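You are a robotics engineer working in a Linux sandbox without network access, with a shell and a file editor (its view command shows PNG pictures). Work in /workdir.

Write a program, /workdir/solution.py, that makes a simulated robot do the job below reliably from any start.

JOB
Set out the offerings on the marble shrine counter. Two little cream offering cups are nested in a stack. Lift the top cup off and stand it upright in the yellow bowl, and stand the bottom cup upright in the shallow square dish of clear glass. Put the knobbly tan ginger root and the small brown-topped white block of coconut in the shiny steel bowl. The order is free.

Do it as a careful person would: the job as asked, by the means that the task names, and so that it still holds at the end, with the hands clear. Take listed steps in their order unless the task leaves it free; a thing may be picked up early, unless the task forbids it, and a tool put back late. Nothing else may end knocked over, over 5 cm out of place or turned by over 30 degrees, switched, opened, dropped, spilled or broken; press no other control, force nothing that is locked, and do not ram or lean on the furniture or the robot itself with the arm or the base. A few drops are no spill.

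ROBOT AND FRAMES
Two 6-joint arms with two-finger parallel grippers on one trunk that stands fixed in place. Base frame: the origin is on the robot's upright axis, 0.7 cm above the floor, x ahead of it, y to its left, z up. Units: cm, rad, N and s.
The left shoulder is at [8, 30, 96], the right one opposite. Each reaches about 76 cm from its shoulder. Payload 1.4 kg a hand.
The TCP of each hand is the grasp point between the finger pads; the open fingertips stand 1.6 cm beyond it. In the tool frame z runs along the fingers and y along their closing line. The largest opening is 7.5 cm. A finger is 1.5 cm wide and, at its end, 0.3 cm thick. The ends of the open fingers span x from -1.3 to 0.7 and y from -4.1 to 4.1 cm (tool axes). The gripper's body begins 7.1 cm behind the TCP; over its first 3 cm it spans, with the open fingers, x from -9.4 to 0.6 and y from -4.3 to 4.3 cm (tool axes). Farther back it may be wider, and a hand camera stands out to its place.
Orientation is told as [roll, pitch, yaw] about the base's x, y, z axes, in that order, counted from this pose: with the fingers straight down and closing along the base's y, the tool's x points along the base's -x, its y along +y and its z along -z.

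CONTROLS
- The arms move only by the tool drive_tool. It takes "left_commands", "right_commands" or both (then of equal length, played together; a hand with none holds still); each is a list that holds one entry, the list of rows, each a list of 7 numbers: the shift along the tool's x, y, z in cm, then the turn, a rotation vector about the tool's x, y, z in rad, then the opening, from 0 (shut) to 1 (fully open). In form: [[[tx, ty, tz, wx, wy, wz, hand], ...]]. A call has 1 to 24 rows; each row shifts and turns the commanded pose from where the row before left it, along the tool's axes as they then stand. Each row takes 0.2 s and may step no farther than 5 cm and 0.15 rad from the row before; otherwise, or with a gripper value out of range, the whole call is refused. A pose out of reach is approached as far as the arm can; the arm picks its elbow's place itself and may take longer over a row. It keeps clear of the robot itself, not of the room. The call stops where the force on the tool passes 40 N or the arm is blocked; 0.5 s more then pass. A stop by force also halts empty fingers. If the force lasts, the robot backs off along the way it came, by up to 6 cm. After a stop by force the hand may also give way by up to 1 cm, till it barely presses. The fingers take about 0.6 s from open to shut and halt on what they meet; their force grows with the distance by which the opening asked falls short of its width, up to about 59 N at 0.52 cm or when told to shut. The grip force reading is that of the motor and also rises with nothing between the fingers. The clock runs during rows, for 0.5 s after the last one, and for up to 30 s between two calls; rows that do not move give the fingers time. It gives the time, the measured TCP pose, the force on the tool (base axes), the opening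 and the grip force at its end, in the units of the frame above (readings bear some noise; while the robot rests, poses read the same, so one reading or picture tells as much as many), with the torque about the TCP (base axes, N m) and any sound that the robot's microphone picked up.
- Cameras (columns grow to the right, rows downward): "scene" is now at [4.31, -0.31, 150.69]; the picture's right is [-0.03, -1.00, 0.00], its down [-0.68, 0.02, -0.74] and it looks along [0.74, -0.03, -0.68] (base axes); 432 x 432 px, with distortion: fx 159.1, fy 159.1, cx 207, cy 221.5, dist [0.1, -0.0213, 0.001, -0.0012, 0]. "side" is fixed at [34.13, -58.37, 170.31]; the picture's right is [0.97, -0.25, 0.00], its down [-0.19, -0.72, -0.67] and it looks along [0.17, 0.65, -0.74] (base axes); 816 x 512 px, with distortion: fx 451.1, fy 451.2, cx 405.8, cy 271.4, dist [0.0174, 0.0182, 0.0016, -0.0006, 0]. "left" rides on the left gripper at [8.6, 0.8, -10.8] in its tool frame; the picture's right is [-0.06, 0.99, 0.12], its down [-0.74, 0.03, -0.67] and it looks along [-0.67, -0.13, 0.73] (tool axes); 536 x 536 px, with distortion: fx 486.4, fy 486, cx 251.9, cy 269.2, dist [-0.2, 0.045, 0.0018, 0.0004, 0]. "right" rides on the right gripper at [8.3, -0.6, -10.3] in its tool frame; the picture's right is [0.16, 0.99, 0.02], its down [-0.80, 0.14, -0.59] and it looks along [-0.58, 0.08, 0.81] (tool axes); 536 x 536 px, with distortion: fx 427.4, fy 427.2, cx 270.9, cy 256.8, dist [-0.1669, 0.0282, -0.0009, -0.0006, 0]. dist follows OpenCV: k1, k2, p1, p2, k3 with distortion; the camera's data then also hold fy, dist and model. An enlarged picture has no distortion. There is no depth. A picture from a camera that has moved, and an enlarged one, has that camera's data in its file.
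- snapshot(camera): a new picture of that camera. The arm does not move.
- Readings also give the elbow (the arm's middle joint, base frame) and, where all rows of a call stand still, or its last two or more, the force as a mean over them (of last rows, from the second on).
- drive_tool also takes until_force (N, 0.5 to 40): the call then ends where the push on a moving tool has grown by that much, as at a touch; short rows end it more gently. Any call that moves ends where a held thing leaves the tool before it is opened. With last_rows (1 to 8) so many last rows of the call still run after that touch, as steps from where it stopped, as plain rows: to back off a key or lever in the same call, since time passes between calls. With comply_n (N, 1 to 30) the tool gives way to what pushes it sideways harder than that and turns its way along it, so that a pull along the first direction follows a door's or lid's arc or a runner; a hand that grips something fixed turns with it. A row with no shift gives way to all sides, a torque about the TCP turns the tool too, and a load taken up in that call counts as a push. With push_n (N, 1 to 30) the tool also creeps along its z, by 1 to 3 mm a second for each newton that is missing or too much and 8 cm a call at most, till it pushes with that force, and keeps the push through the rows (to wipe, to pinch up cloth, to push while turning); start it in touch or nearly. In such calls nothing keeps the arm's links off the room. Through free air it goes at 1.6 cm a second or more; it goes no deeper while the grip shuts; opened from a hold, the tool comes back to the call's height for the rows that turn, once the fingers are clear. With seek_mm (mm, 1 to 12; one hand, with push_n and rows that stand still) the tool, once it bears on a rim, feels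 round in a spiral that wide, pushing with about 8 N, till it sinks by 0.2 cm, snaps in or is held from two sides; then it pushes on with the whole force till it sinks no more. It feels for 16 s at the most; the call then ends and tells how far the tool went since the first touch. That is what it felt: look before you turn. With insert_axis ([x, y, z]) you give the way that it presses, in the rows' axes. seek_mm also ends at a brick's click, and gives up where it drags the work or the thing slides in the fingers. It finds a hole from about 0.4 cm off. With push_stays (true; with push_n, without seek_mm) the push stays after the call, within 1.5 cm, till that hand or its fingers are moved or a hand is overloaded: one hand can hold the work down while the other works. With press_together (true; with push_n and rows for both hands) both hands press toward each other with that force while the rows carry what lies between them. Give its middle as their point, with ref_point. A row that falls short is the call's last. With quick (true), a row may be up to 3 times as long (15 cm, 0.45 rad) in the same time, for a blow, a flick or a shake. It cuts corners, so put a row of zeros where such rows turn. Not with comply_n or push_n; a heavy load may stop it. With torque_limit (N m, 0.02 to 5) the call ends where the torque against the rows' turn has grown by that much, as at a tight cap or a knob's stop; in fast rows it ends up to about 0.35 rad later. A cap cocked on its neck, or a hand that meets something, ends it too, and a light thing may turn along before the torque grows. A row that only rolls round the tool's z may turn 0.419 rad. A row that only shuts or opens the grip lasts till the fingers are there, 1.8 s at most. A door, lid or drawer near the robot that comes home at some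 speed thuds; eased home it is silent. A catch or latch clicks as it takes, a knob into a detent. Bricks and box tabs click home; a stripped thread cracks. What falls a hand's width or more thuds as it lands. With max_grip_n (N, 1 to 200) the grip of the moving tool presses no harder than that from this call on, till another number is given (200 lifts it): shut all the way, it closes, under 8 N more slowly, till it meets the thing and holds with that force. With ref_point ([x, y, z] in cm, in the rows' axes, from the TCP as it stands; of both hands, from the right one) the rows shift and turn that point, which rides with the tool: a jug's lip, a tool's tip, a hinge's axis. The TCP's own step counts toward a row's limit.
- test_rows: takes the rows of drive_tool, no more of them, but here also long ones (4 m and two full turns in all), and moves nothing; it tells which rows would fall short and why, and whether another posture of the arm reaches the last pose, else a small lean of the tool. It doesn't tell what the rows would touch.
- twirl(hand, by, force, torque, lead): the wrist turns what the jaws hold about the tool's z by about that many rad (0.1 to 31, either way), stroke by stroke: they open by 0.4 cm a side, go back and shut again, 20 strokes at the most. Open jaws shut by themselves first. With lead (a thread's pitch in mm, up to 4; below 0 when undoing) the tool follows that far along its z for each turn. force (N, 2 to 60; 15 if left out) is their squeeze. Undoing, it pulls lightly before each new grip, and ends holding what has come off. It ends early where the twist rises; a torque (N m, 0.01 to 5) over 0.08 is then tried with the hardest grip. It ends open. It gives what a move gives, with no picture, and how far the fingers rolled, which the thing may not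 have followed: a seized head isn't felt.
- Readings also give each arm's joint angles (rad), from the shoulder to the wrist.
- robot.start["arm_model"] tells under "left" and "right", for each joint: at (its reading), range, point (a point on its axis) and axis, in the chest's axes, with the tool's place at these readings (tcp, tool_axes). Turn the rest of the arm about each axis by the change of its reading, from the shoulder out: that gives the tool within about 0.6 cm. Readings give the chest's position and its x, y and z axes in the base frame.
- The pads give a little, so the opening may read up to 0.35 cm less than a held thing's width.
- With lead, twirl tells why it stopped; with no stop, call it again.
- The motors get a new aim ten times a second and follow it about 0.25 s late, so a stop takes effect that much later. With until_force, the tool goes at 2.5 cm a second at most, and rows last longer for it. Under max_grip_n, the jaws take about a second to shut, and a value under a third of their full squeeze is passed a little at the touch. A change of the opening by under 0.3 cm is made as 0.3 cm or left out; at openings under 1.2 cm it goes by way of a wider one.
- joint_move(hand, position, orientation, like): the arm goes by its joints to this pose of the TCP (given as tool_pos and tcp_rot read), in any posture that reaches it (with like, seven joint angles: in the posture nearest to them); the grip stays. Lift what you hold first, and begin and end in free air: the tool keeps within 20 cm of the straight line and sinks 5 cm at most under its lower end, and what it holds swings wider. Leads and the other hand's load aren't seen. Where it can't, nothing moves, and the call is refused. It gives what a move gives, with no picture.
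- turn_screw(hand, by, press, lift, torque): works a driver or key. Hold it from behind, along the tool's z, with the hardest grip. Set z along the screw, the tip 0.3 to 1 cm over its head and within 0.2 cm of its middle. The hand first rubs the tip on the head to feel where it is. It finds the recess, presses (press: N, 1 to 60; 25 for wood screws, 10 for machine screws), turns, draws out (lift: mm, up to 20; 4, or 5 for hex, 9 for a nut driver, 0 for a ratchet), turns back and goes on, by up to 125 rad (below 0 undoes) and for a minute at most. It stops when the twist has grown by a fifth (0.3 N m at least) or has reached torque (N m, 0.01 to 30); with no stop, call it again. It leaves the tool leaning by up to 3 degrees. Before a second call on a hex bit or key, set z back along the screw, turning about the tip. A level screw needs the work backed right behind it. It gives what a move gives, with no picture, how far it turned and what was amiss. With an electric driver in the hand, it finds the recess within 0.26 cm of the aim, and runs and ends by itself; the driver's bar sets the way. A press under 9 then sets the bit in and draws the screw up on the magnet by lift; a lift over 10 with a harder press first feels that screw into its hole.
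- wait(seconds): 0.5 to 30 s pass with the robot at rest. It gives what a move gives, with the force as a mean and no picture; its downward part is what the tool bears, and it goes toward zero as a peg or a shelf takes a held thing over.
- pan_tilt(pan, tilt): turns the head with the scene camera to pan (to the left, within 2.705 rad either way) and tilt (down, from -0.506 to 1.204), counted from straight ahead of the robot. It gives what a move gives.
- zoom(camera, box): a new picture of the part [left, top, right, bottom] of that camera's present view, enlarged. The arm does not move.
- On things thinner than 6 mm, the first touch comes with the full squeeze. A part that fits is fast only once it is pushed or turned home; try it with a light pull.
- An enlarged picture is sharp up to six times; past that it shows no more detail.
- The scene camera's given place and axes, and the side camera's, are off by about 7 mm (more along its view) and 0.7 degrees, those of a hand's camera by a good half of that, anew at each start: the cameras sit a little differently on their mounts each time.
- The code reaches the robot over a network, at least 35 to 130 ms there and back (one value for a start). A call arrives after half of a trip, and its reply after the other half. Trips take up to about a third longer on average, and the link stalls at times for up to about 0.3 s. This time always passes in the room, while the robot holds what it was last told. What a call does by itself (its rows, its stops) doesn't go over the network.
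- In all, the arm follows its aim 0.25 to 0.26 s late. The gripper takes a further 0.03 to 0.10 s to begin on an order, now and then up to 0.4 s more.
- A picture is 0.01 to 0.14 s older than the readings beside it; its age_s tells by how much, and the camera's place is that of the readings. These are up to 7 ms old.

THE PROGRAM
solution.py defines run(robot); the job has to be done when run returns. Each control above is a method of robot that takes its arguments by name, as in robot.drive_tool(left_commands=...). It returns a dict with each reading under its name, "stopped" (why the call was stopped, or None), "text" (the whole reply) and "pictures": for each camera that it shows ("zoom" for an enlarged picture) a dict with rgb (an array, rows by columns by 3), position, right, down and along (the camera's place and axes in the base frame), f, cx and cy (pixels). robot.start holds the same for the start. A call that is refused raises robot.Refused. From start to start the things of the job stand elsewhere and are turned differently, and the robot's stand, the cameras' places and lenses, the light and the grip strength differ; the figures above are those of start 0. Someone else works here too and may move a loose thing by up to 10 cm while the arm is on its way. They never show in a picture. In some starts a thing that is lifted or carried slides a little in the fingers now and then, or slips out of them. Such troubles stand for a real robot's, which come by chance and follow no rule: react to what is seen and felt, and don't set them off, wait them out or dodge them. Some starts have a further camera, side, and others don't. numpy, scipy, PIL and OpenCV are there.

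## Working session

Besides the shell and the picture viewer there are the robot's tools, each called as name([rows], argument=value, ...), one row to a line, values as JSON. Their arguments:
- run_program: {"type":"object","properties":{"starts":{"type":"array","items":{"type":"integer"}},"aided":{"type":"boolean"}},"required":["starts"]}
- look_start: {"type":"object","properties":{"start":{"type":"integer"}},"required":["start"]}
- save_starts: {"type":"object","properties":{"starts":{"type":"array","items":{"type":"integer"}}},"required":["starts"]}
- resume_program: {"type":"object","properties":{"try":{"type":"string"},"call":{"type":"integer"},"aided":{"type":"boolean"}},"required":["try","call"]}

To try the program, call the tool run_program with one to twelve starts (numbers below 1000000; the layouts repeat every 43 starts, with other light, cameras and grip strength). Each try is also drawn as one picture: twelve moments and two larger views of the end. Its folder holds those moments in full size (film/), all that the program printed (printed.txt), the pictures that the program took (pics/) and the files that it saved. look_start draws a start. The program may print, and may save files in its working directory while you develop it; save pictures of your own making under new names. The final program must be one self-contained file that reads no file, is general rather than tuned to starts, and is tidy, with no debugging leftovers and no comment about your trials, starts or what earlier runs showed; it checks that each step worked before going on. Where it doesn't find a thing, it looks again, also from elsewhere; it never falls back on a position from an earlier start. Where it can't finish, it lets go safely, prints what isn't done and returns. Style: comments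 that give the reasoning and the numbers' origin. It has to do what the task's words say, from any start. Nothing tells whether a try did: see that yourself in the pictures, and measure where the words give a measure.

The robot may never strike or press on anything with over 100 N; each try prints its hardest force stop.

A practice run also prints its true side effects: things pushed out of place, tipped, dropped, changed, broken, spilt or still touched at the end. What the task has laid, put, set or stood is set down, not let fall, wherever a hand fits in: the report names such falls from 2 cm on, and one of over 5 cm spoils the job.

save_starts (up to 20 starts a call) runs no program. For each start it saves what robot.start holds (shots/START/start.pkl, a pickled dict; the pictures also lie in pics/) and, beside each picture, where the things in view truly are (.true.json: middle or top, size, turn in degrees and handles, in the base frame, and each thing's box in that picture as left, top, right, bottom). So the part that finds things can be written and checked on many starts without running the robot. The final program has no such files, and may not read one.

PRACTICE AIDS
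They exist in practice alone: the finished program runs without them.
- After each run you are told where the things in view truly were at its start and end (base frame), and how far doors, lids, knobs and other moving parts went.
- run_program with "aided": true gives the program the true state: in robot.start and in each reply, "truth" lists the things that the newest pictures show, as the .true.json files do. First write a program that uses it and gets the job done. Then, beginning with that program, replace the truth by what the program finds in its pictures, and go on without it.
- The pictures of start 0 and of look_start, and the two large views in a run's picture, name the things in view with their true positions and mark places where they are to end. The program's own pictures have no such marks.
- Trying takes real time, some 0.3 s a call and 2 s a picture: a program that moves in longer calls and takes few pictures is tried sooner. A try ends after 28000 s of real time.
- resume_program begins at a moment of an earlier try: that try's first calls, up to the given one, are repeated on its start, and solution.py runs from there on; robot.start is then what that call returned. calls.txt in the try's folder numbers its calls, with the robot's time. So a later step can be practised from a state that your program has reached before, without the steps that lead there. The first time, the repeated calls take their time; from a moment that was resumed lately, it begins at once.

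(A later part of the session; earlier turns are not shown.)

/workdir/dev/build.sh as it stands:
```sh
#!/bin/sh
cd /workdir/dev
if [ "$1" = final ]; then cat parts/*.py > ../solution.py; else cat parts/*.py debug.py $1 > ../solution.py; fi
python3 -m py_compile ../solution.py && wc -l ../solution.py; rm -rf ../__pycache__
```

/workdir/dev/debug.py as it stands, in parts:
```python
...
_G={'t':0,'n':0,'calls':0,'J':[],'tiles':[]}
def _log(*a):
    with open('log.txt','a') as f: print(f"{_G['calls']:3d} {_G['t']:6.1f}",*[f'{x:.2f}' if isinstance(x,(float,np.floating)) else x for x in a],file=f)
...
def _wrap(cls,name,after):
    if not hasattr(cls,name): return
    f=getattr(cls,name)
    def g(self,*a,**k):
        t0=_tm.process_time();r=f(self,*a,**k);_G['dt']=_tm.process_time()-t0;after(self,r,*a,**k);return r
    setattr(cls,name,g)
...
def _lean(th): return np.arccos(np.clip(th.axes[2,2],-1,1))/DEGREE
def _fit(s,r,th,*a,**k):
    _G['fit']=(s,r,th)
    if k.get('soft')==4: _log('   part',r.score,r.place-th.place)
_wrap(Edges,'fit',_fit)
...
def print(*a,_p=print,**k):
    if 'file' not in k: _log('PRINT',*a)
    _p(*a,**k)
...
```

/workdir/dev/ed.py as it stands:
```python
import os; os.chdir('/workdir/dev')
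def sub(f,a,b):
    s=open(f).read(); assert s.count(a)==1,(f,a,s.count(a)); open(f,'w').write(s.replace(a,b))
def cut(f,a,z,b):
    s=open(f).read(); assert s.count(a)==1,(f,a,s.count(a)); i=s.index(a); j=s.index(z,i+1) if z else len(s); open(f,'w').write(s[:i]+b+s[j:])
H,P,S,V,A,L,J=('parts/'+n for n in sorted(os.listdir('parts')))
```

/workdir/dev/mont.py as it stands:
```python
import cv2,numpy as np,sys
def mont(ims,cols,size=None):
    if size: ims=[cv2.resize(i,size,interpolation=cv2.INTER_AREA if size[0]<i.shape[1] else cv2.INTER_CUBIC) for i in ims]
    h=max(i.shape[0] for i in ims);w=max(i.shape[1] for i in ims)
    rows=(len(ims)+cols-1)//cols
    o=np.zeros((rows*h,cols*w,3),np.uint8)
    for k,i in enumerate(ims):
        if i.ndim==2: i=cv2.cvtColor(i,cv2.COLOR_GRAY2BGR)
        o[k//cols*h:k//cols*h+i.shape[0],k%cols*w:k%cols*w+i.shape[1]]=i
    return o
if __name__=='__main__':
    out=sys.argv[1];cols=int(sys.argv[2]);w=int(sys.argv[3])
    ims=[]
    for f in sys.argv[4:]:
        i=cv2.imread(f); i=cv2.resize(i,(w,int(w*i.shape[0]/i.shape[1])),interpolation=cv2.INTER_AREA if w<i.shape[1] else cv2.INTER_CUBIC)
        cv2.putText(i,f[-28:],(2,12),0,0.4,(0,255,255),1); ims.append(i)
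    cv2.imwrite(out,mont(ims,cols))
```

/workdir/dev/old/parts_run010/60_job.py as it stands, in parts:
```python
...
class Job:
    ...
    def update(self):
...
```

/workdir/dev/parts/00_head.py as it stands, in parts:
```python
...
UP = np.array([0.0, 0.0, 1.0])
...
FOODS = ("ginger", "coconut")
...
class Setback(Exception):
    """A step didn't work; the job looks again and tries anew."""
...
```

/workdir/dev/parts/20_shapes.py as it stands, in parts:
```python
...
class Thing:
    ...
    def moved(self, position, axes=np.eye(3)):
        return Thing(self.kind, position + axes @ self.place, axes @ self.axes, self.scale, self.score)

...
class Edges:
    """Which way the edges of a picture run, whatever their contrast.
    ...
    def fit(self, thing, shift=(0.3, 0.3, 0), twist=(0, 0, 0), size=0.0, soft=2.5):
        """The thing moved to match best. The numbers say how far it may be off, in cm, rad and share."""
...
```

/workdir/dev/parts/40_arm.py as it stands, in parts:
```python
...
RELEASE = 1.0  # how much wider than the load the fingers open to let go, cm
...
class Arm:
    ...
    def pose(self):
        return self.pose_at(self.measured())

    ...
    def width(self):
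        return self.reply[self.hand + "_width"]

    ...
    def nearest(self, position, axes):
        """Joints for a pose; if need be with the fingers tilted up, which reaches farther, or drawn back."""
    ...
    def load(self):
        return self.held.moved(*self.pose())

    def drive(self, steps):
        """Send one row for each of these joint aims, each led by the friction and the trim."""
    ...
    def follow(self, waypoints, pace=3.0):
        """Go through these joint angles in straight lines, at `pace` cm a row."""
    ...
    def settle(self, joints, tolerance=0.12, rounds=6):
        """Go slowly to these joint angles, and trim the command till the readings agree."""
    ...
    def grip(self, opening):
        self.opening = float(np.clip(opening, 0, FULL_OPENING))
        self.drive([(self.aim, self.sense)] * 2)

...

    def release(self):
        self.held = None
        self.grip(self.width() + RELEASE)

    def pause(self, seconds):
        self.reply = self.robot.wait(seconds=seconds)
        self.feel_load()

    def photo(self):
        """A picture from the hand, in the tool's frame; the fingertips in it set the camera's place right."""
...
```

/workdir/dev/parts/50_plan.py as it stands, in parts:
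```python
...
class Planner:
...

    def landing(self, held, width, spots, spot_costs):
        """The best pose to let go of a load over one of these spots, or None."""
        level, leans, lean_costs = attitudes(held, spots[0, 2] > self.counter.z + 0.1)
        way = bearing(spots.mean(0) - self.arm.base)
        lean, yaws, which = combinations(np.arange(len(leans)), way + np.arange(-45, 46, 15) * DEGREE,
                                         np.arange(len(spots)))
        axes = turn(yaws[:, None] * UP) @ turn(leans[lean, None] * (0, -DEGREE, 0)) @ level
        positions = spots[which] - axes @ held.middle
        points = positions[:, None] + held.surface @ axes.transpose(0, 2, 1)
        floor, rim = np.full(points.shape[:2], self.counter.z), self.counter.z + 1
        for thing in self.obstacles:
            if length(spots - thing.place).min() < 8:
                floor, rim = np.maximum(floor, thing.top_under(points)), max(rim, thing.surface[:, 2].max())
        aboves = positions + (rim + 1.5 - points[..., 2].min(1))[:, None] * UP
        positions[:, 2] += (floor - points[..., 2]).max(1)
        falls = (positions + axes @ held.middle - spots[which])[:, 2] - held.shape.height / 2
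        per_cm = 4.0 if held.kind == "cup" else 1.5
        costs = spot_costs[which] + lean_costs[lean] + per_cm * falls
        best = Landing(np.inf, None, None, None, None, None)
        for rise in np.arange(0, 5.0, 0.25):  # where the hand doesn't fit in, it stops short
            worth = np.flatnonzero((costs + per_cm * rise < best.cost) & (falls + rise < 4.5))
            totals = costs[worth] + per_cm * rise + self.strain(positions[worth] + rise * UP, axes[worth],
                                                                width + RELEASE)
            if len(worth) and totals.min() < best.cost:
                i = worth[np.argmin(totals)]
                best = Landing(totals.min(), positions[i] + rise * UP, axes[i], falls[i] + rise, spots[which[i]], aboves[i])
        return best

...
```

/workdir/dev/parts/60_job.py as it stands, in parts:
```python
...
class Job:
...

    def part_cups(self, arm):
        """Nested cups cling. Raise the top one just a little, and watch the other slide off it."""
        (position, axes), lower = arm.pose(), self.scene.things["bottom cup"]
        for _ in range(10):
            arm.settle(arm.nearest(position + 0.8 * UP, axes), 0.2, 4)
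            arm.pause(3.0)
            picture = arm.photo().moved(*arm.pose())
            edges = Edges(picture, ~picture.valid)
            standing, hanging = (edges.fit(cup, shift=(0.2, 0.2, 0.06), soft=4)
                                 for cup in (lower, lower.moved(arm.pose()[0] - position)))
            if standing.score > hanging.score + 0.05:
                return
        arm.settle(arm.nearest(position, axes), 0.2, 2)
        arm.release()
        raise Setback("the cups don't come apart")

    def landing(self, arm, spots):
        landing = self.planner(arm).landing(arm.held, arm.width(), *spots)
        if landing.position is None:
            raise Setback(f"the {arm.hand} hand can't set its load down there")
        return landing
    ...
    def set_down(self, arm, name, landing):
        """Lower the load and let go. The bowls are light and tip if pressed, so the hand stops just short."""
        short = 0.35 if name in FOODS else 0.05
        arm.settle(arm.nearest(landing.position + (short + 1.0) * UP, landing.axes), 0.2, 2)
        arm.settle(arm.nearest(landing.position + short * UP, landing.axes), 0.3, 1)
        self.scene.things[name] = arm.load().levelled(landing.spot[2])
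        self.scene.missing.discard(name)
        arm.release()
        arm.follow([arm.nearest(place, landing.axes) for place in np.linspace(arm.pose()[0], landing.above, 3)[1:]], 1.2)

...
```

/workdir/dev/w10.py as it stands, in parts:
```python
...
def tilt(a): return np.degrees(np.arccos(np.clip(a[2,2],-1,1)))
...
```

View /workdir/dev/m.png

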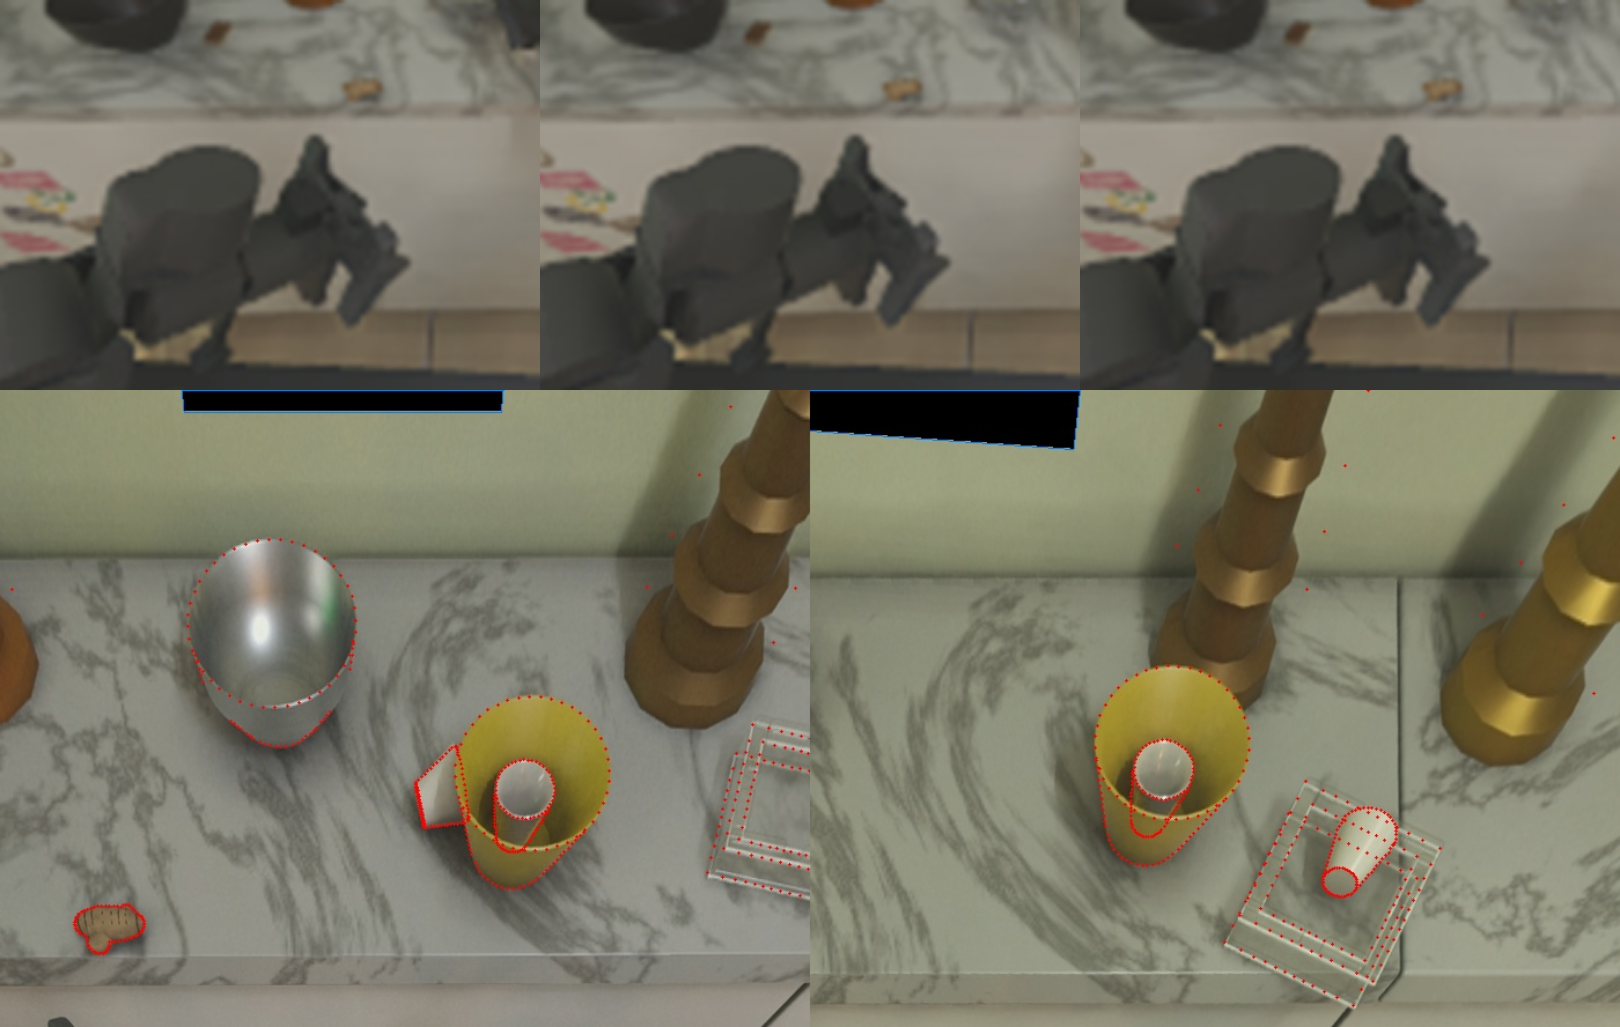

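```bash
cd /workdir/runs/023_start28 && python3 -c "
import cv2,numpy as np,pickle
t=pickle.load(open('tiles069.pkl','rb'))['tiles'][1][0][...,::-1]
cv2.imwrite('/tmp/t.jpg',t)
for n in ('02_42s.png','03_55s.png'):
  i=cv2.imread('../023_start26/film/'+n);print(i.shape)
  cv2.imwrite('/tmp/'+n,i[90:270,260:440])
"; ls h1[2-7]*; sed -n '/^123 /,/^170 /p' log.txt | cut -c1-170; python3 /workdir/dev/mont.py /workdir/dev/m.png 4 400 /tmp/t.jpg h125.jpg h128.jpg h152.jpg h155.jpg h157.jpg /tmp/02_42s.png /tmp/03_55s.png
```

```text
(400, 640, 3)
(400, 640, 3)
h125.jpg
h128.jpg
h136.jpg
h144.jpg
h152.jpg
h155.jpg
h157.jpg
h172.jpg
h175.jpg
h179.jpg
123  201.1 survey |yel 62.3,-17.9 1.58 |ste 73.4,17.4 1.38 |gla 55.3,-33.1 1.15 |gin 74.8,18.9 0.51H |coc 73.3,15.9 0.53H |top 62.1,-17.9 1.51H |bot 55.2,-33.2 1.33 L75/-
123  201.1 transfer left cup reach 78 none 0.0s
123  201.1 transfer right cup reach 47 1.67 grasp 0.68 yaw -1 tilt 28 4.70 0.1s
125  225.4   look r reg [-1.5   0.36 -0.72] [-2.12  1.2  -2.55]
125  225.4   confirm bottom cup 0.62 [-0.1  -0.16 -0.11]
126  225.4   glance |yel 62.3,-17.9 1.58 |ste 73.4,17.4 1.38 |gla 55.3,-33.1 1.15 |gin 74.8,18.9 0.51H |coc 73.3,15.9 0.53H |top 62.1,-17.9 1.51H |bot 55.1,-33.3 0.62 L75
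126  225.4 transfer right cup reach 47 1.78 grasp 0.78 yaw 0 tilt 28 4.70 0.1s
128  228.2   look r reg [-1.35  0.34 -0.34] [-1.48  1.29 -1.96]
128  228.2   confirm bottom cup 0.78 [ 0.2   0.04 -0.08]
135  234.6   settle [ 0.02 -0.06  0.49] trim [ -1  40  30 -13  12   1] F [1.3, -0.4, 10.3]
136  234.6   look r NOREG [-1.35  0.34 -0.26] [-1.48  1.29 -1.96]
136  234.6   confirm bottom cup 0.65 [ 0.03  0.2  -0.18]
143  240.2   settle [ 0.01 -0.11  0.69] trim [10 40 37 -9 23 10] F [3.3, -1.8, 13.2]
144  240.2   look r NOREG [-1.35  0.34 -0.08] [-1.48  1.29 -1.96]
144  240.2   confirm bottom cup 0.68 [ 0.04  0.12 -0.02]
151  245.9   settle [-0.01 -0.18  0.68] trim [ 19  40  40 -20  40  12] F [-1.7, -2.6, 11.9]
152  245.9   look r NOREG [-1.35  0.34 -0.06] [-1.48  1.29 -1.96]
152  245.9   confirm bottom cup 0.68 [ 0.02  0.04 -0.02]
153  248.1   grip 0.00 -> 4.65 26.90
155  249.9   look r NOREG [-1.35  0.34 -0.04] [-1.48  1.29 -1.96] held [1.77 0.05 0.94] lean 75 0.75
155  249.9   landing 1.25 yaw -27 tilt 101 fall 0.01 0.0s
157  254.7   look r NOREG [-1.35  0.34 -0.04] [-1.48  1.29 -1.96] held [1.77 0.05 0.94] lean 3 0.75
157  254.7   landing 1.25 yaw -27 tilt 101 fall 0.01 0.0s
160  257.6   settle [ 0.06  0.11 -0.39] trim [ -2   8   4  34 -12  -6] F [-0.2, 1.0, -1.8]
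162  259.3   settle [ 0.03 -0.01  0.45] trim [-2 12  5 39 -9 -7] F [-1.8, 1.1, 3.8]
163  260.5   grip 5.55 -> 5.58 0.10
170  267.2 survey |yel 62.3,-17.9 1.57 |ste 73.4,17.4 1.40 |gla 59.4,-41.1 1.39 |gin 74.8,18.9 0.51H |coc 73.3,15.9 0.53H |top 62.1,-17.9 1.51H |bot 54.7,-50.8 1.15 23.5s
```

View /workdir/dev/m.png

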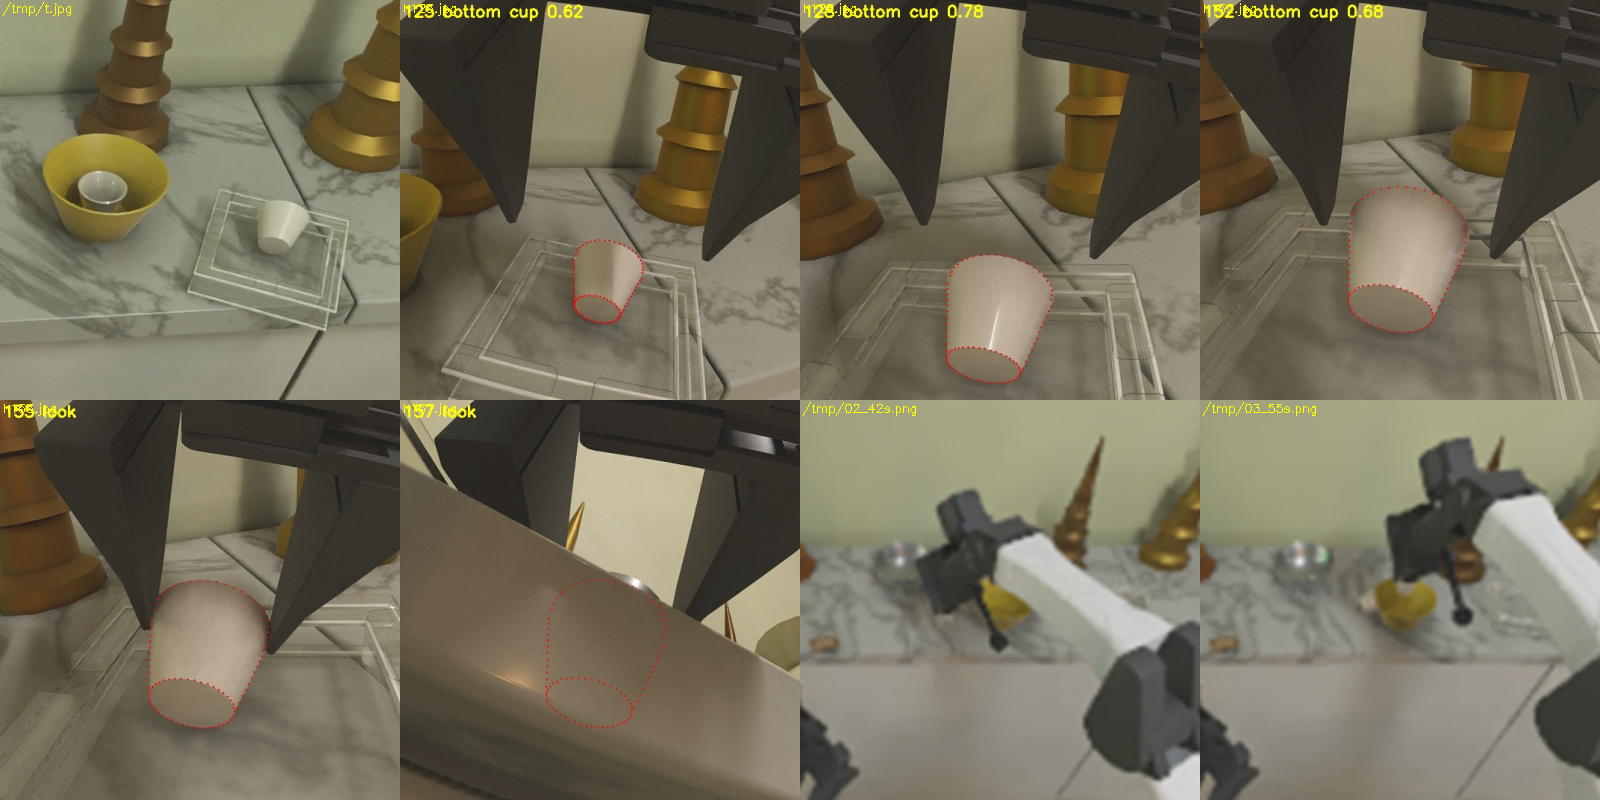

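```bash
cd /workdir && cat > solution.py <<'EOF'
def run(robot):
    def show(r,tag):
        print(tag,r.get('time_s'),r.get('right_tool_pos'),r.get('right_width'),[(t['centre'],t.get('tilt')) for t in r.get('truth',[]) if t['name']=='offering cup'])
    show(robot.start,'start')
    for i in range(6):
        show(robot.snapshot(camera='right'),'snap')
        robot.wait(seconds=0.5 if i<2 else 3)
EOF
```

```text
(no output)
```

resume_program(try="023_start26", call=30, aided=true)

```text
start 26: the program ran to its end; ended at 69 s after 12 calls; force stops 0; side effects: offering cup is still touched; picture: runs/024_start26/film.png
truly, at the start (base frame, cm): offering cup middle [54.4, -0.7, 98.0], turned -177.0 degrees; yellow dish middle [56.3, -12.0, 98.0], turned 135.0 degrees; offering cup middle [54.4, -0.7, 96.8], turned -177.0 degrees; glass ashtray middle [58.7, -35.2, 96.3], turned 80.0 degrees; fresh ginger root middle [47.0, 21.8, 96.1], turned 93.0 degrees; weighing bowl middle [67.5, 8.5, 97.8], turned 27.0 degrees; dried coconut piece middle [57.0, 45.8, 95.8], turned 178.0 degrees; incense bowl middle [57.1, 56.6, 99.5], turned 172.0 degrees; pagoda ornament middle [69.9, 35.1, 106.9], turned -176.0 degrees; pagoda ornament middle [73.1, -26.9, 109.4], turned -165.0 degrees
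truly, at the end (base frame, cm): offering cup middle [53.9, -1.0, 102.1], turned -177.0 degrees; yellow dish middle [56.3, -12.0, 98.0], turned 135.0 degrees; offering cup middle [56.7, -0.9, 96.8], turned 173.0 degrees; glass ashtray middle [58.7, -35.2, 96.3], turned 80.0 degrees; fresh ginger root middle [47.0, 21.8, 96.1], turned 93.0 degrees; weighing bowl middle [67.5, 8.5, 97.8], turned 27.0 degrees; dried coconut piece middle [57.0, 45.8, 95.8], turned 178.0 degrees; pagoda ornament middle [73.1, -26.9, 109.4], turned -165.0 degrees; pagoda ornament middle [69.9, 35.1, 106.9], turned -176.0 degrees
start 50.9 [54.7, 0.93, 108.0] 4.6 [([53.9, -1.0, 102.1], 0), ([54.4, -1.0, 99.7], 21)]
snap None None None [([53.9, -1.0, 102.1], 0), ([54.5, -1.0, 99.7], 22)]
snap None None None [([53.9, -1.0, 102.1], 0), ([54.8, -0.9, 99.5], 29)]
snap None None None [([53.9, -1.0, 102.1], 0), ([55.0, -1.0, 99.5], 34)]
snap None None None [([53.9, -1.0, 102.1], 0), ([56.7, -0.9, 96.8], 0)]
snap None None None [([53.9, -1.0, 102.1], 0), ([56.7, -0.9, 96.8], 0)]
snap None None None [([53.9, -1.0, 102.1], 0), ([56.7, -0.9, 96.8], 0)]
```

resume_program(try="023_start28", call=62, aided=true)

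```text
start 28: the program ran to its end; ended at 114 s after 12 calls; force stops 0; side effects: offering cup tipped; picture: runs/025_start28/film.png
truly, at the start (base frame, cm): offering cup middle [57.8, 1.3, 97.2], turned -179.0 degrees; yellow dish middle [63.0, -18.5, 97.3], turned -89.0 degrees; offering cup middle [57.8, 1.3, 96.0], turned -179.0 degrees; glass ashtray middle [55.4, -33.4, 95.5], turned 65.0 degrees; fresh ginger root middle [54.5, 23.3, 95.3], turned 98.0 degrees; weighing bowl middle [74.2, 17.0, 97.0], turned 26.0 degrees; dried coconut piece middle [53.1, 34.4, 95.0], turned -53.0 degrees; incense bowl middle [61.3, 58.6, 98.7], turned 156.0 degrees
truly, at the end (base frame, cm): offering cup middle [63.3, -18.6, 96.4], turned 160.0 degrees; yellow dish middle [63.0, -18.5, 97.3], turned -89.0 degrees; offering cup middle [57.6, -34.6, 96.9], turned 111.0 degrees; glass ashtray middle [55.4, -33.4, 95.5], turned 65.0 degrees; fresh ginger root middle [54.5, 23.3, 95.3], turned 98.0 degrees; weighing bowl middle [74.2, 17.0, 97.0], turned 26.0 degrees; dried coconut piece middle [53.1, 34.4, 95.0], turned -53.0 degrees; pagoda ornament middle [77.2, -23.8, 110.3], turned -152.0 degrees; pagoda ornament middle [74.0, -49.2, 114.5], turned 169.0 degrees; offering vase middle [61.2, -71.8, 102.6], turned 137.0 degrees
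start 96.7 [54.93, -33.51, 98.87] 5.51 [([63.3, -18.6, 96.4], 0), ([57.6, -34.5, 96.9], 75)]
snap None None None [([63.3, -18.6, 96.4], 0), ([57.7, -34.4, 96.9], 76)]
snap None None None [([63.3, -18.6, 96.4], 0), ([57.6, -34.6, 96.9], 75)]
snap None None None [([63.3, -18.6, 96.4], 0), ([57.6, -34.6, 96.9], 75)]
snap None None None [([63.3, -18.6, 96.4], 0), ([57.6, -34.6, 96.9], 75)]
snap None None None [([63.3, -18.6, 96.4], 0), ([57.6, -34.6, 96.9], 75)]
snap None None None [([63.3, -18.6, 96.4], 0), ([57.6, -34.6, 96.9], 75)]
```

```bash
cd /workdir && cat > solution.py <<'EOF'
def run(robot):
    def show(r,tag):
        print(tag,r.get('time_s'),r.get('right_tool_pos'),r.get('right_width'),r.get('right_ft_force'),[(t['centre'],t.get('tilt')) for t in r.get('truth',[]) if t['name']=='offering cup'])
    show(robot.start,'start')
    for i in range(2):
        show(robot.snapshot(camera='right'),'snap')
        robot.wait(seconds=3)
EOF
```

```text
(no output)
```

resume_program(try="023_start26", call=28, aided=true)

```text
start 26: the program ran to its end; ended at 57 s after 4 calls; force stops 0; side effects: offering cup is still touched; picture: runs/026_start26/film.png
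truly, at the start (base frame, cm): offering cup middle [54.4, -0.7, 98.0], turned -177.0 degrees; yellow dish middle [56.3, -12.0, 98.0], turned 135.0 degrees; offering cup middle [54.4, -0.7, 96.8], turned -177.0 degrees; glass ashtray middle [58.7, -35.2, 96.3], turned 80.0 degrees; fresh ginger root middle [47.0, 21.8, 96.1], turned 93.0 degrees; weighing bowl middle [67.5, 8.5, 97.8], turned 27.0 degrees; dried coconut piece middle [57.0, 45.8, 95.8], turned 178.0 degrees; incense bowl middle [57.1, 56.6, 99.5], turned 172.0 degrees; pagoda ornament middle [69.9, 35.1, 106.9], turned -176.0 degrees; pagoda ornament middle [73.1, -26.9, 109.4], turned -165.0 degrees
truly, at the end (base frame, cm): offering cup middle [54.2, -0.8, 98.7], turned -177.0 degrees; yellow dish middle [56.3, -12.0, 98.0], turned 135.0 degrees; offering cup middle [54.2, -0.8, 96.8], turned -177.0 degrees; glass ashtray middle [58.7, -35.2, 96.3], turned 80.0 degrees; fresh ginger root middle [47.0, 21.8, 96.1], turned 93.0 degrees; weighing bowl middle [67.5, 8.5, 97.8], turned 27.0 degrees; dried coconut piece middle [57.0, 45.8, 95.8], turned 178.0 degrees; pagoda ornament middle [73.1, -26.9, 109.4], turned -165.0 degrees; pagoda ornament middle [69.9, 35.1, 106.9], turned -176.0 degrees
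start 49.0 [54.5, 1.02, 104.69] 4.6 [2.9, 2.3, 1.1] [([54.2, -0.8, 98.7], 0), ([54.1, -0.8, 96.8], 3)]
snap None None None None [([54.2, -0.8, 98.7], 0), ([54.1, -0.8, 96.8], 3)]
snap None None None None [([54.2, -0.8, 98.7], 0), ([54.1, -0.8, 96.8], 3)]
```

resume_program(try="023_start28", call=61, aided=true)

```text
start 28: the program ran to its end; ended at 103 s after 4 calls; force stops 0; side effects: offering cup is still touched; picture: runs/027_start28/film.png
truly, at the start (base frame, cm): offering cup middle [57.8, 1.3, 97.2], turned -179.0 degrees; yellow dish middle [63.0, -18.5, 97.3], turned -89.0 degrees; offering cup middle [57.8, 1.3, 96.0], turned -179.0 degrees; glass ashtray middle [55.4, -33.4, 95.5], turned 65.0 degrees; fresh ginger root middle [54.5, 23.3, 95.3], turned 98.0 degrees; weighing bowl middle [74.2, 17.0, 97.0], turned 26.0 degrees; dried coconut piece middle [53.1, 34.4, 95.0], turned -53.0 degrees; incense bowl middle [61.3, 58.6, 98.7], turned 156.0 degrees
truly, at the end (base frame, cm): offering cup middle [63.3, -18.6, 96.4], turned 160.0 degrees; yellow dish middle [63.0, -18.5, 97.3], turned -89.0 degrees; offering cup middle [55.2, -33.6, 97.7], turned 143.0 degrees; glass ashtray middle [55.4, -33.4, 95.5], turned 65.0 degrees; fresh ginger root middle [54.5, 23.3, 95.3], turned 98.0 degrees; weighing bowl middle [74.2, 17.0, 97.0], turned 26.0 degrees; dried coconut piece middle [53.1, 34.4, 95.0], turned -53.0 degrees; pagoda ornament middle [77.2, -23.8, 110.3], turned -152.0 degrees; pagoda ornament middle [74.0, -49.2, 114.5], turned 169.0 degrees; offering vase middle [61.2, -71.8, 102.6], turned 137.0 degrees
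start 95.5 [54.94, -33.51, 98.86] 4.52 [0.3, 1.4, 1.0] [([63.3, -18.6, 96.4], 0), ([55.2, -33.6, 97.7], 1)]
snap None None None None [([63.3, -18.6, 96.4], 0), ([55.2, -33.6, 97.7], 1)]
snap None None None None [([63.3, -18.6, 96.4], 0), ([55.2, -33.6, 97.7], 1)]
```

```bash
cd /workdir && cat > solution.py <<'EOF'
import numpy as np
from scipy.spatial.transform import Rotation
def run(robot):
    R=Rotation.from_euler('xyz',robot.start['right_tcp_rot']).as_matrix()*(-1,1,-1)
    def go(dz,w,n=1):
        r=robot.drive_tool(right_commands=[[[*(np.array([0,0,dz/n])@R),0,0,0,w/7.5]]*n],max_grip_n=30)
        s=robot.snapshot(camera='right')
        c=[(t['centre'],t.get('tilt')) for t in s.get('truth',[]) if t['name']=='offering cup'][-1]
        print(dz,w,r['right_tool_pos'],r['right_width'],r['right_ft_force'][2],c)
        return c[1]
    for i in range(6): go(-.3,0)
    go(.8,0)
    go(0,5.5,2)
    for k in range(4):
        go(0,0,2);go(1.4,0)
        if go(0,5.5,2)>30: break
        go(-1.4,5.5)
EOF
```

```text
(no output)
```

resume_program(try="023_start28", call=61, aided=true)

```text
start 28: the program ran to its end; ended at 122 s after 48 calls; force stops 0; side effects: none; picture: runs/028_start28/film.png
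truly, at the start (base frame, cm): offering cup middle [57.8, 1.3, 97.2], turned -179.0 degrees; yellow dish middle [63.0, -18.5, 97.3], turned -89.0 degrees; offering cup middle [57.8, 1.3, 96.0], turned -179.0 degrees; glass ashtray middle [55.4, -33.4, 95.5], turned 65.0 degrees; fresh ginger root middle [54.5, 23.3, 95.3], turned 98.0 degrees; weighing bowl middle [74.2, 17.0, 97.0], turned 26.0 degrees; dried coconut piece middle [53.1, 34.4, 95.0], turned -53.0 degrees; incense bowl middle [61.3, 58.6, 98.7], turned 156.0 degrees
truly, at the end (base frame, cm): offering cup middle [63.3, -18.6, 96.4], turned 160.0 degrees; yellow dish middle [63.0, -18.5, 97.3], turned -89.0 degrees; offering cup middle [54.1, -33.5, 96.9], turned 143.0 degrees; glass ashtray middle [55.4, -33.4, 95.5], turned 65.0 degrees; fresh ginger root middle [54.5, 23.3, 95.3], turned 98.0 degrees; weighing bowl middle [74.2, 17.0, 97.0], turned 26.0 degrees; dried coconut piece middle [53.1, 34.4, 95.0], turned -53.0 degrees; pagoda ornament middle [77.2, -23.8, 110.3], turned -152.0 degrees; pagoda ornament middle [74.0, -49.2, 114.5], turned 169.0 degrees; offering vase middle [61.2, -71.8, 102.6], turned 137.0 degrees
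-0.3 0 [54.96, -33.46, 98.62] 4.52 1.1 ([55.2, -33.6, 97.5], 1)
-0.3 0 [54.96, -33.46, 98.43] 4.52 1.2 ([55.2, -33.6, 97.3], 1)
-0.3 0 [54.95, -33.45, 98.23] 4.52 1.9 ([55.2, -33.6, 97.1], 1)
-0.3 0 [55.06, -33.46, 98.08] 4.52 1.7 ([55.3, -33.6, 96.9], 1)
-0.3 0 [55.25, -33.5, 98.02] 4.52 1.3 ([55.5, -33.6, 96.9], 2)
-0.3 0 [55.43, -33.49, 98.03] 4.52 4.5 ([55.7, -33.7, 96.9], 2)
0.8 0 [55.35, -33.5, 98.04] 4.52 -0.8 ([55.6, -33.7, 96.9], 1)
0 5.5 [55.22, -33.52, 98.01] 5.51 -0.1 ([55.5, -33.7, 96.9], 0)
0 0 [55.22, -33.5, 98.01] 4.52 0.0 ([55.5, -33.7, 96.9], 0)
1.4 0 [54.87, -33.44, 98.64] 4.52 -3.6 ([55.2, -33.6, 97.5], 1)
0 5.5 [54.86, -33.51, 98.62] 5.54 -0.3 ([55.2, -33.6, 96.9], 0)
-1.4 5.5 [55.18, -33.6, 98.3] 5.54 3.4 ([55.2, -33.6, 96.9], 0)
0 0 [55.19, -33.49, 98.28] 4.52 1.9 ([55.3, -33.6, 96.9], 0)
1.4 0 [54.91, -33.46, 98.83] 4.52 -3.2 ([55.0, -33.6, 97.4], 1)
0 5.5 [54.9, -33.5, 98.82] 5.51 -0.2 ([55.0, -33.5, 96.9], 0)
-1.4 5.5 [55.17, -33.46, 98.33] 5.51 1.9 ([55.0, -33.5, 96.9], 0)
0 0 [55.18, -33.47, 98.33] 4.46 1.9 ([54.9, -33.6, 96.9], 0)
1.4 0 [54.91, -33.38, 98.84] 4.46 -3.6 ([54.7, -33.6, 97.4], 1)
0 5.5 [54.9, -33.48, 98.85] 5.48 -0.6 ([54.5, -33.5, 96.9], 0)
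-1.4 5.5 [55.24, -33.46, 98.4] 5.48 2.9 ([54.5, -33.5, 96.9], 0)
0 0 [55.27, -33.48, 98.28] 4.46 1.9 ([54.5, -33.6, 96.9], 0)
1.4 0 [54.91, -33.42, 98.59] 4.46 -2.6 ([54.1, -33.5, 97.2], 1)
0 5.5 [55.01, -33.45, 98.85] 5.48 -2.6 ([54.1, -33.5, 96.9], 0)
-1.4 5.5 [55.17, -33.49, 98.22] 5.48 1.9 ([54.1, -33.5, 96.9], 0)
```

```bash
cd /workdir && python3 - <<'EOF'
s=open('solution.py').read()
s=s[:s.index("    for i in range(6)")]+'''    for k in range(6):
        if go(0,5.52,2)>30: break
        go(-1.7,5.52,3);go(0,0,2);go(2.4,0,3);go(-.7,0,2)
'''
open('solution.py','w').write(s)
EOF
```

```text
(no output)
```

resume_program(try="023_start28", call=61, aided=true)

```text
start 28: the program ran to its end; ended at 97 s after 2 calls; force stops 0; side effects: offering cup tipped; picture: runs/029_start28/film.png
truly, at the start (base frame, cm): offering cup middle [57.8, 1.3, 97.2], turned -179.0 degrees; yellow dish middle [63.0, -18.5, 97.3], turned -89.0 degrees; offering cup middle [57.8, 1.3, 96.0], turned -179.0 degrees; glass ashtray middle [55.4, -33.4, 95.5], turned 65.0 degrees; fresh ginger root middle [54.5, 23.3, 95.3], turned 98.0 degrees; weighing bowl middle [74.2, 17.0, 97.0], turned 26.0 degrees; dried coconut piece middle [53.1, 34.4, 95.0], turned -53.0 degrees; incense bowl middle [61.3, 58.6, 98.7], turned 156.0 degrees
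truly, at the end (base frame, cm): offering cup middle [63.3, -18.6, 96.4], turned 160.0 degrees; yellow dish middle [63.0, -18.5, 97.3], turned -89.0 degrees; offering cup middle [57.7, -34.5, 96.9], turned 101.0 degrees; glass ashtray middle [55.4, -33.4, 95.5], turned 65.0 degrees; fresh ginger root middle [54.5, 23.3, 95.3], turned 98.0 degrees; weighing bowl middle [74.2, 17.0, 97.0], turned 26.0 degrees; dried coconut piece middle [53.1, 34.4, 95.0], turned -53.0 degrees; pagoda ornament middle [77.2, -23.8, 110.3], turned -152.0 degrees; pagoda ornament middle [74.0, -49.2, 114.5], turned 169.0 degrees; offering vase middle [61.2, -71.8, 102.6], turned 137.0 degrees
0 5.52 [54.94, -33.49, 98.86] 5.51 -0.7 ([57.7, -34.4, 96.9], 76)
```

```bash
cd /workdir && python3 - <<'EOF'
s=open('solution.py').read()
s=s[:s.index("    for k in range(6)")]+'''    for w in (4.3,4.62,4.93,5.25,5.6):
        if go(0,w,1)>50: break
'''
open('solution.py','w').write(s)
EOF
```

```text
(no output)
```

resume_program(try="023_start28", call=61, aided=true)

```text
start 28: the program ran to its end; ended at 102 s after 10 calls; force stops 0; side effects: none; picture: runs/030_start28/film.png
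truly, at the start (base frame, cm): offering cup middle [57.8, 1.3, 97.2], turned -179.0 degrees; yellow dish middle [63.0, -18.5, 97.3], turned -89.0 degrees; offering cup middle [57.8, 1.3, 96.0], turned -179.0 degrees; glass ashtray middle [55.4, -33.4, 95.5], turned 65.0 degrees; fresh ginger root middle [54.5, 23.3, 95.3], turned 98.0 degrees; weighing bowl middle [74.2, 17.0, 97.0], turned 26.0 degrees; dried coconut piece middle [53.1, 34.4, 95.0], turned -53.0 degrees; incense bowl middle [61.3, 58.6, 98.7], turned 156.0 degrees
truly, at the end (base frame, cm): offering cup middle [63.3, -18.6, 96.4], turned 160.0 degrees; yellow dish middle [63.0, -18.5, 97.3], turned -89.0 degrees; offering cup middle [55.3, -33.7, 96.9], turned 142.0 degrees; glass ashtray middle [55.4, -33.4, 95.5], turned 65.0 degrees; fresh ginger root middle [54.5, 23.3, 95.3], turned 98.0 degrees; weighing bowl middle [74.2, 17.0, 97.0], turned 26.0 degrees; dried coconut piece middle [53.1, 34.4, 95.0], turned -53.0 degrees; pagoda ornament middle [77.2, -23.8, 110.3], turned -152.0 degrees; pagoda ornament middle [74.0, -49.2, 114.5], turned 169.0 degrees; offering vase middle [61.2, -71.8, 102.6], turned 137.0 degrees
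0 4.3 [54.94, -33.49, 98.85] 4.55 -0.8 ([55.2, -33.7, 97.7], 1)
0 4.62 [54.94, -33.52, 98.85] 4.65 -0.5 ([55.3, -33.7, 96.9], 0)
0 4.93 [54.94, -33.48, 98.85] 4.95 -0.6 ([55.3, -33.7, 96.9], 0)
0 5.25 [54.94, -33.51, 98.85] 5.25 0.7 ([55.3, -33.7, 96.9], 0)
0 5.6 [54.94, -33.47, 98.85] 5.64 -0.2 ([55.3, -33.7, 96.9], 0)
```

```bash
cd /workdir/dev && cat > e.py <<'EOF'
from ed import *
cut(A,'    def release(self','    def pause','''    def touch_down(self, position, axes, beyond):
        """Lower the load to this pose and up to `beyond` cm farther, till the hand stops following."""
        aims, heights = [self.aim], [self.pose()[0][2]]
        for rise in np.arange(0.6, -beyond - 0.01, -0.3):
            self.follow([self.nearest(position + rise * UP, axes)])
            aims.append(self.aim)
            heights.append(self.pose()[0][2])
            # The arm yields about 0.25 cm a newton, so two steps in touch press with some 2 N.
            if rise < 0.1 and heights[-3] - heights[-1] < 0.25:
                return self.drive([(aims[-3], self.sense)])

    def release(self):
        """Let go by degrees, for pads that spring open can flick a light thing over."""
        self.held, width = None, self.width()
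        for gap in (-0.2, 0.12, 0.45, RELEASE):  # the gripper takes no step under 0.3 cm
            self.grip(width + gap)

''')
cut(J,'''        short = 0.35 if name''','''        self.scene.things[name] = arm.load().levelled''','''        arm.settle(arm.nearest(landing.position + 1.2 * UP, landing.axes), 0.2, 2)
        if name in FOODS:
            arm.settle(arm.nearest(landing.position + 0.35 * UP, landing.axes), 0.3, 1)
        else:
            arm.touch_down(landing.position, landing.axes, 1.5 if landing.fall < 0.2 else 0.3)
''')
cut(J,'    def part_cups','    def landing','''    def part_cups(self, arm):
        """Nested cups cling, and jam anew if they tilt. So the top one rises in three small stages, till its
        foot is at the other's rim, and waits at each till the other is seen to stand on the counter."""
        (position, axes), lower = arm.pose(), self.scene.things["bottom cup"]
        rises, waits = [0.8, 1.6, 2.5], 0
        while rises:
            arm.settle(arm.nearest(position + rises[0] * UP, axes), 0.2, 4)
            arm.pause(2.5)
            picture = arm.photo().moved(*arm.pose())
            edges = Edges(picture, ~picture.valid)
            seen = max((edges.fit(lower.moved(height * UP), (0.25, 0.25, 0.1), (0.04, 0.04, 0), soft=4)
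                        for height in np.arange(0, rises[0] + 0.1, 0.4)), key=lambda cup: cup.score)
            if seen.middle[2] < lower.middle[2] + 0.3:
                rises.pop(0)
            elif (waits := waits + 1) > 15:
                arm.settle(arm.nearest(position, axes), 0.2, 2)
                arm.release()
                raise Setback("the cups don't come apart")

''')
EOF
python3 e.py; grep -h " part " ../runs/02[23]*/log.txt | awk '{printf "%s %s | ", $1,$4; if (NR%8==0) print ""}' | head -20
```

```text
20 0.39 | 20 0.56 | 22 0.45 | 22 0.25 | 98 0.48 | 98 0.29 | 22 0.51 | 22 0.17 | 
22 0.51 | 22 0.17 | 27 0.46 | 27 0.10 | 21 0.50 | 21 0.21 | 25 0.54 | 25 0.37 | 
28 0.40 | 28 0.21 | 21 0.14 | 21 0.60 | 23 0.54 | 23 0.25 | 102 0.45 | 102 0.16 | 
26 0.52 | 26 0.22 | 24 0.50 | 24 0.22 | 
```

```bash
cd /workdir/dev && cat > e.py <<'EOF'
from ed import *
sub('debug.py',"""    if k.get('soft')==4: _log('   part',r.score,r.place-th.place)""","""    if k.get('soft')==4: _log('   part',r.score,f"z {r.middle[2]-_G['job'].scene.things['bottom cup'].middle[2]:.2f} lean {_lean(r):.0f}",_cups())""")
sub('debug.py',"def _fit(s","""def _cups(): return [(*t['centre'],t.get('tilt',0)) for n,t in _G['truth'].items() if n[:3]=='cup']
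_wrap(Job,'__init__',lambda s,r,*a:_G.update(job=s))
def _td(s,r,p,*a):
    if _G['truth']: s.robot.snapshot(camera=s.hand)
    _log('  touch',s.pose()[0]-p,_cups())
_wrap(Arm,'touch_down',_td)
def _fit(s""")
EOF
python3 e.py; sh build.sh
```

```text
1712 ../solution.py
```

run_program(starts=[26,28], aided=true)

```text
start 26: the program ran to its end; ended at 244 s after 159 calls; force stops 0; side effects: none; picture: runs/031_start26/film.png
truly, at the start (base frame, cm): offering cup middle [54.4, -0.7, 98.0], turned -177.0 degrees; yellow dish middle [56.3, -12.0, 98.0], turned 135.0 degrees; offering cup middle [54.4, -0.7, 96.8], turned -177.0 degrees; glass ashtray middle [58.7, -35.2, 96.3], turned 80.0 degrees; fresh ginger root middle [47.0, 21.8, 96.1], turned 93.0 degrees; weighing bowl middle [67.5, 8.5, 97.8], turned 27.0 degrees; dried coconut piece middle [57.0, 45.8, 95.8], turned 178.0 degrees; incense bowl middle [57.1, 56.6, 99.5], turned 172.0 degrees; pagoda ornament middle [69.9, 35.1, 106.9], turned -176.0 degrees; pagoda ornament middle [73.1, -26.9, 109.4], turned -165.0 degrees
truly, at the end (base frame, cm): offering cup middle [56.9, -12.1, 97.2], turned 167.0 degrees; yellow dish middle [56.3, -12.0, 98.0], turned 135.0 degrees; offering cup middle [59.0, -35.3, 97.7], turned 164.0 degrees; glass ashtray middle [58.7, -35.2, 96.3], turned 80.0 degrees; fresh ginger root middle [67.6, 9.1, 96.5], turned 115.0 degrees; weighing bowl middle [67.3, 9.1, 97.8], turned 26.0 degrees; dried coconut piece middle [69.6, 9.7, 97.3], turned 120.0 degrees

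start 28: the program ran to its end; ended at 263 s after 179 calls; force stops 0; side effects: fresh ginger root was let fall 3 cm into its place; picture: runs/031_start28/film.png
truly, at the start (base frame, cm): offering cup middle [57.8, 1.3, 97.2], turned -179.0 degrees; yellow dish middle [63.0, -18.5, 97.3], turned -89.0 degrees; offering cup middle [57.8, 1.3, 96.0], turned -179.0 degrees; glass ashtray middle [55.4, -33.4, 95.5], turned 65.0 degrees; fresh ginger root middle [54.5, 23.3, 95.3], turned 98.0 degrees; weighing bowl middle [74.2, 17.0, 97.0], turned 26.0 degrees; dried coconut piece middle [53.1, 34.4, 95.0], turned -53.0 degrees; incense bowl middle [61.3, 58.6, 98.7], turned 156.0 degrees
truly, at the end (base frame, cm): offering cup middle [63.1, -18.5, 96.4], turned 160.0 degrees; yellow dish middle [63.0, -18.5, 97.3], turned -89.0 degrees; offering cup middle [55.7, -33.4, 96.9], turned 147.0 degrees; glass ashtray middle [55.4, -33.4, 95.5], turned 65.0 degrees; fresh ginger root middle [74.1, 16.5, 95.7], turned 152.0 degrees; weighing bowl middle [74.5, 17.1, 97.0], turned 25.0 degrees; dried coconut piece middle [74.9, 18.6, 96.0], turned -16.0 degrees
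Moving the bottom cup: the bottom cup is no longer where it was.
```

```bash
cd /workdir/dev && cat > pt.py <<'EOF'
import sys,glob,re,itertools
for f in sorted(glob.glob(f'../runs/{sys.argv[1]}*/log.txt')):
    L=open(f).read().splitlines();out=[]
    for k,g in itertools.groupby([l for l in L if ' part ' in l],key=lambda l:l.split()[0]):
        g=sorted(g,key=lambda l:-float(l.split()[3]));b=g[0].split(None,8)
        rival=[l.split()[3] for l in g if abs(float(l.split()[5])-float(b[5]))>.3]
        c=eval(b[8]);out.append(f"{b[3]}/{rival[0] if rival else '-'} z{b[5]} L{b[7]}"+(f" [{c[0][2]-c[1][2]:.1f} {c[1][2]} t{c[1][3]}]" if len(c)>1 else ''))
    print(f.split('/')[2],' | '.join(out))
    print('   ',*[re.sub(r' +',' ',l.split('touch')[1]) for l in L if ' touch ' in l])
EOF
python3 pt.py 031; grep -B6 -A2 PRINT ../runs/031_start28/log.txt | cut -c1-200
```

```text
031_start26 0.57/0.17 z0.85 L1 [1.3 97.8 t0] | 0.52/0.22 z-0.08 L0 [2.3 96.8 t0] | 0.54/0.32 z-0.06 L0 [3.0 96.8 t0] | 0.54/0.34 z-0.05 L0 [3.8 96.8 t0]
     [ 0.03 -0.04 0.01] [(56.8, -12.1, 97.3, 2), (54.2, -0.8, 96.8, 0)]  [-0.07 0.04 -0.24] [(56.9, -12.1, 97.2, 0), (59.0, -35.3, 97.8, 1)]
031_start28 0.53/0.31 z0.02 L0 [2.1 96.0 t0] | 0.58/0.22 z0.03 L0 [2.6 96.0 t0] | 0.61/0.36 z0.02 L0 [3.5 96.0 t0]
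     [-0.12 0.06 -0.19] [(63.2, -18.4, 96.4, 0), (57.8, 1.3, 96.0, 0)]  [ 0.42 -0.1 -0.59] [(63.1, -18.5, 96.4, 0), (55.8, -33.4, 96.9, 1)]
 67   96.8   look r reg [-1.33  0.24 -0.64] [-1.68  1.32 -2.25]
 67   96.8   confirm bottom cup 0.61 [-0.13 -0.05  0.02]
 68   96.8   glance |yel 62.3,-17.9 1.57 |ste 73.3,17.5 1.42 |gla 54.9,-33.0 1.53 |gin 54.0,23.9 1.57 |coc 52.4,35.0 1.30 |top 61.9,-17.8 1.52H |bot 57.2,1.7 0.61 0.4s
 68   96.8 transfer right cup reach 58 -0.01 grasp 0.01 yaw 32 tilt 46 4.70 0.0s
 70   99.7   look r reg [-1.19  0.08 -0.75] [-1.61  1.19 -2.15]
 70   99.7   confirm bottom cup 0.04 [ 0.2  -0.04  0.06]
 70   99.7 PRINT Moving the bottom cup: the bottom cup is no longer where it was.
 77  105.6 survey |yel 62.3,-17.9 1.58 |ste 73.3,17.5 1.40 |gla 54.9,-33.0 1.53 |gin 54.0,23.9 1.57 |coc 52.4,35.0 1.30 |top 61.9,-17.8 1.52H |bot 55.2,-4.9 1.37 6.7s
 77  105.6   truth |cup0 63.1,-18.5 y160 t0 |yell 63.0,-18.5 y-89 t0 |cup1 55.7,-5.4 y177 t0 |glas 55.4,-33.4 y65 t0 |ging 54.5,23.3 y98 t0 |stee 74.2,17.0 y26 t0 |coco 53.1,34.4 y-53 t0
```

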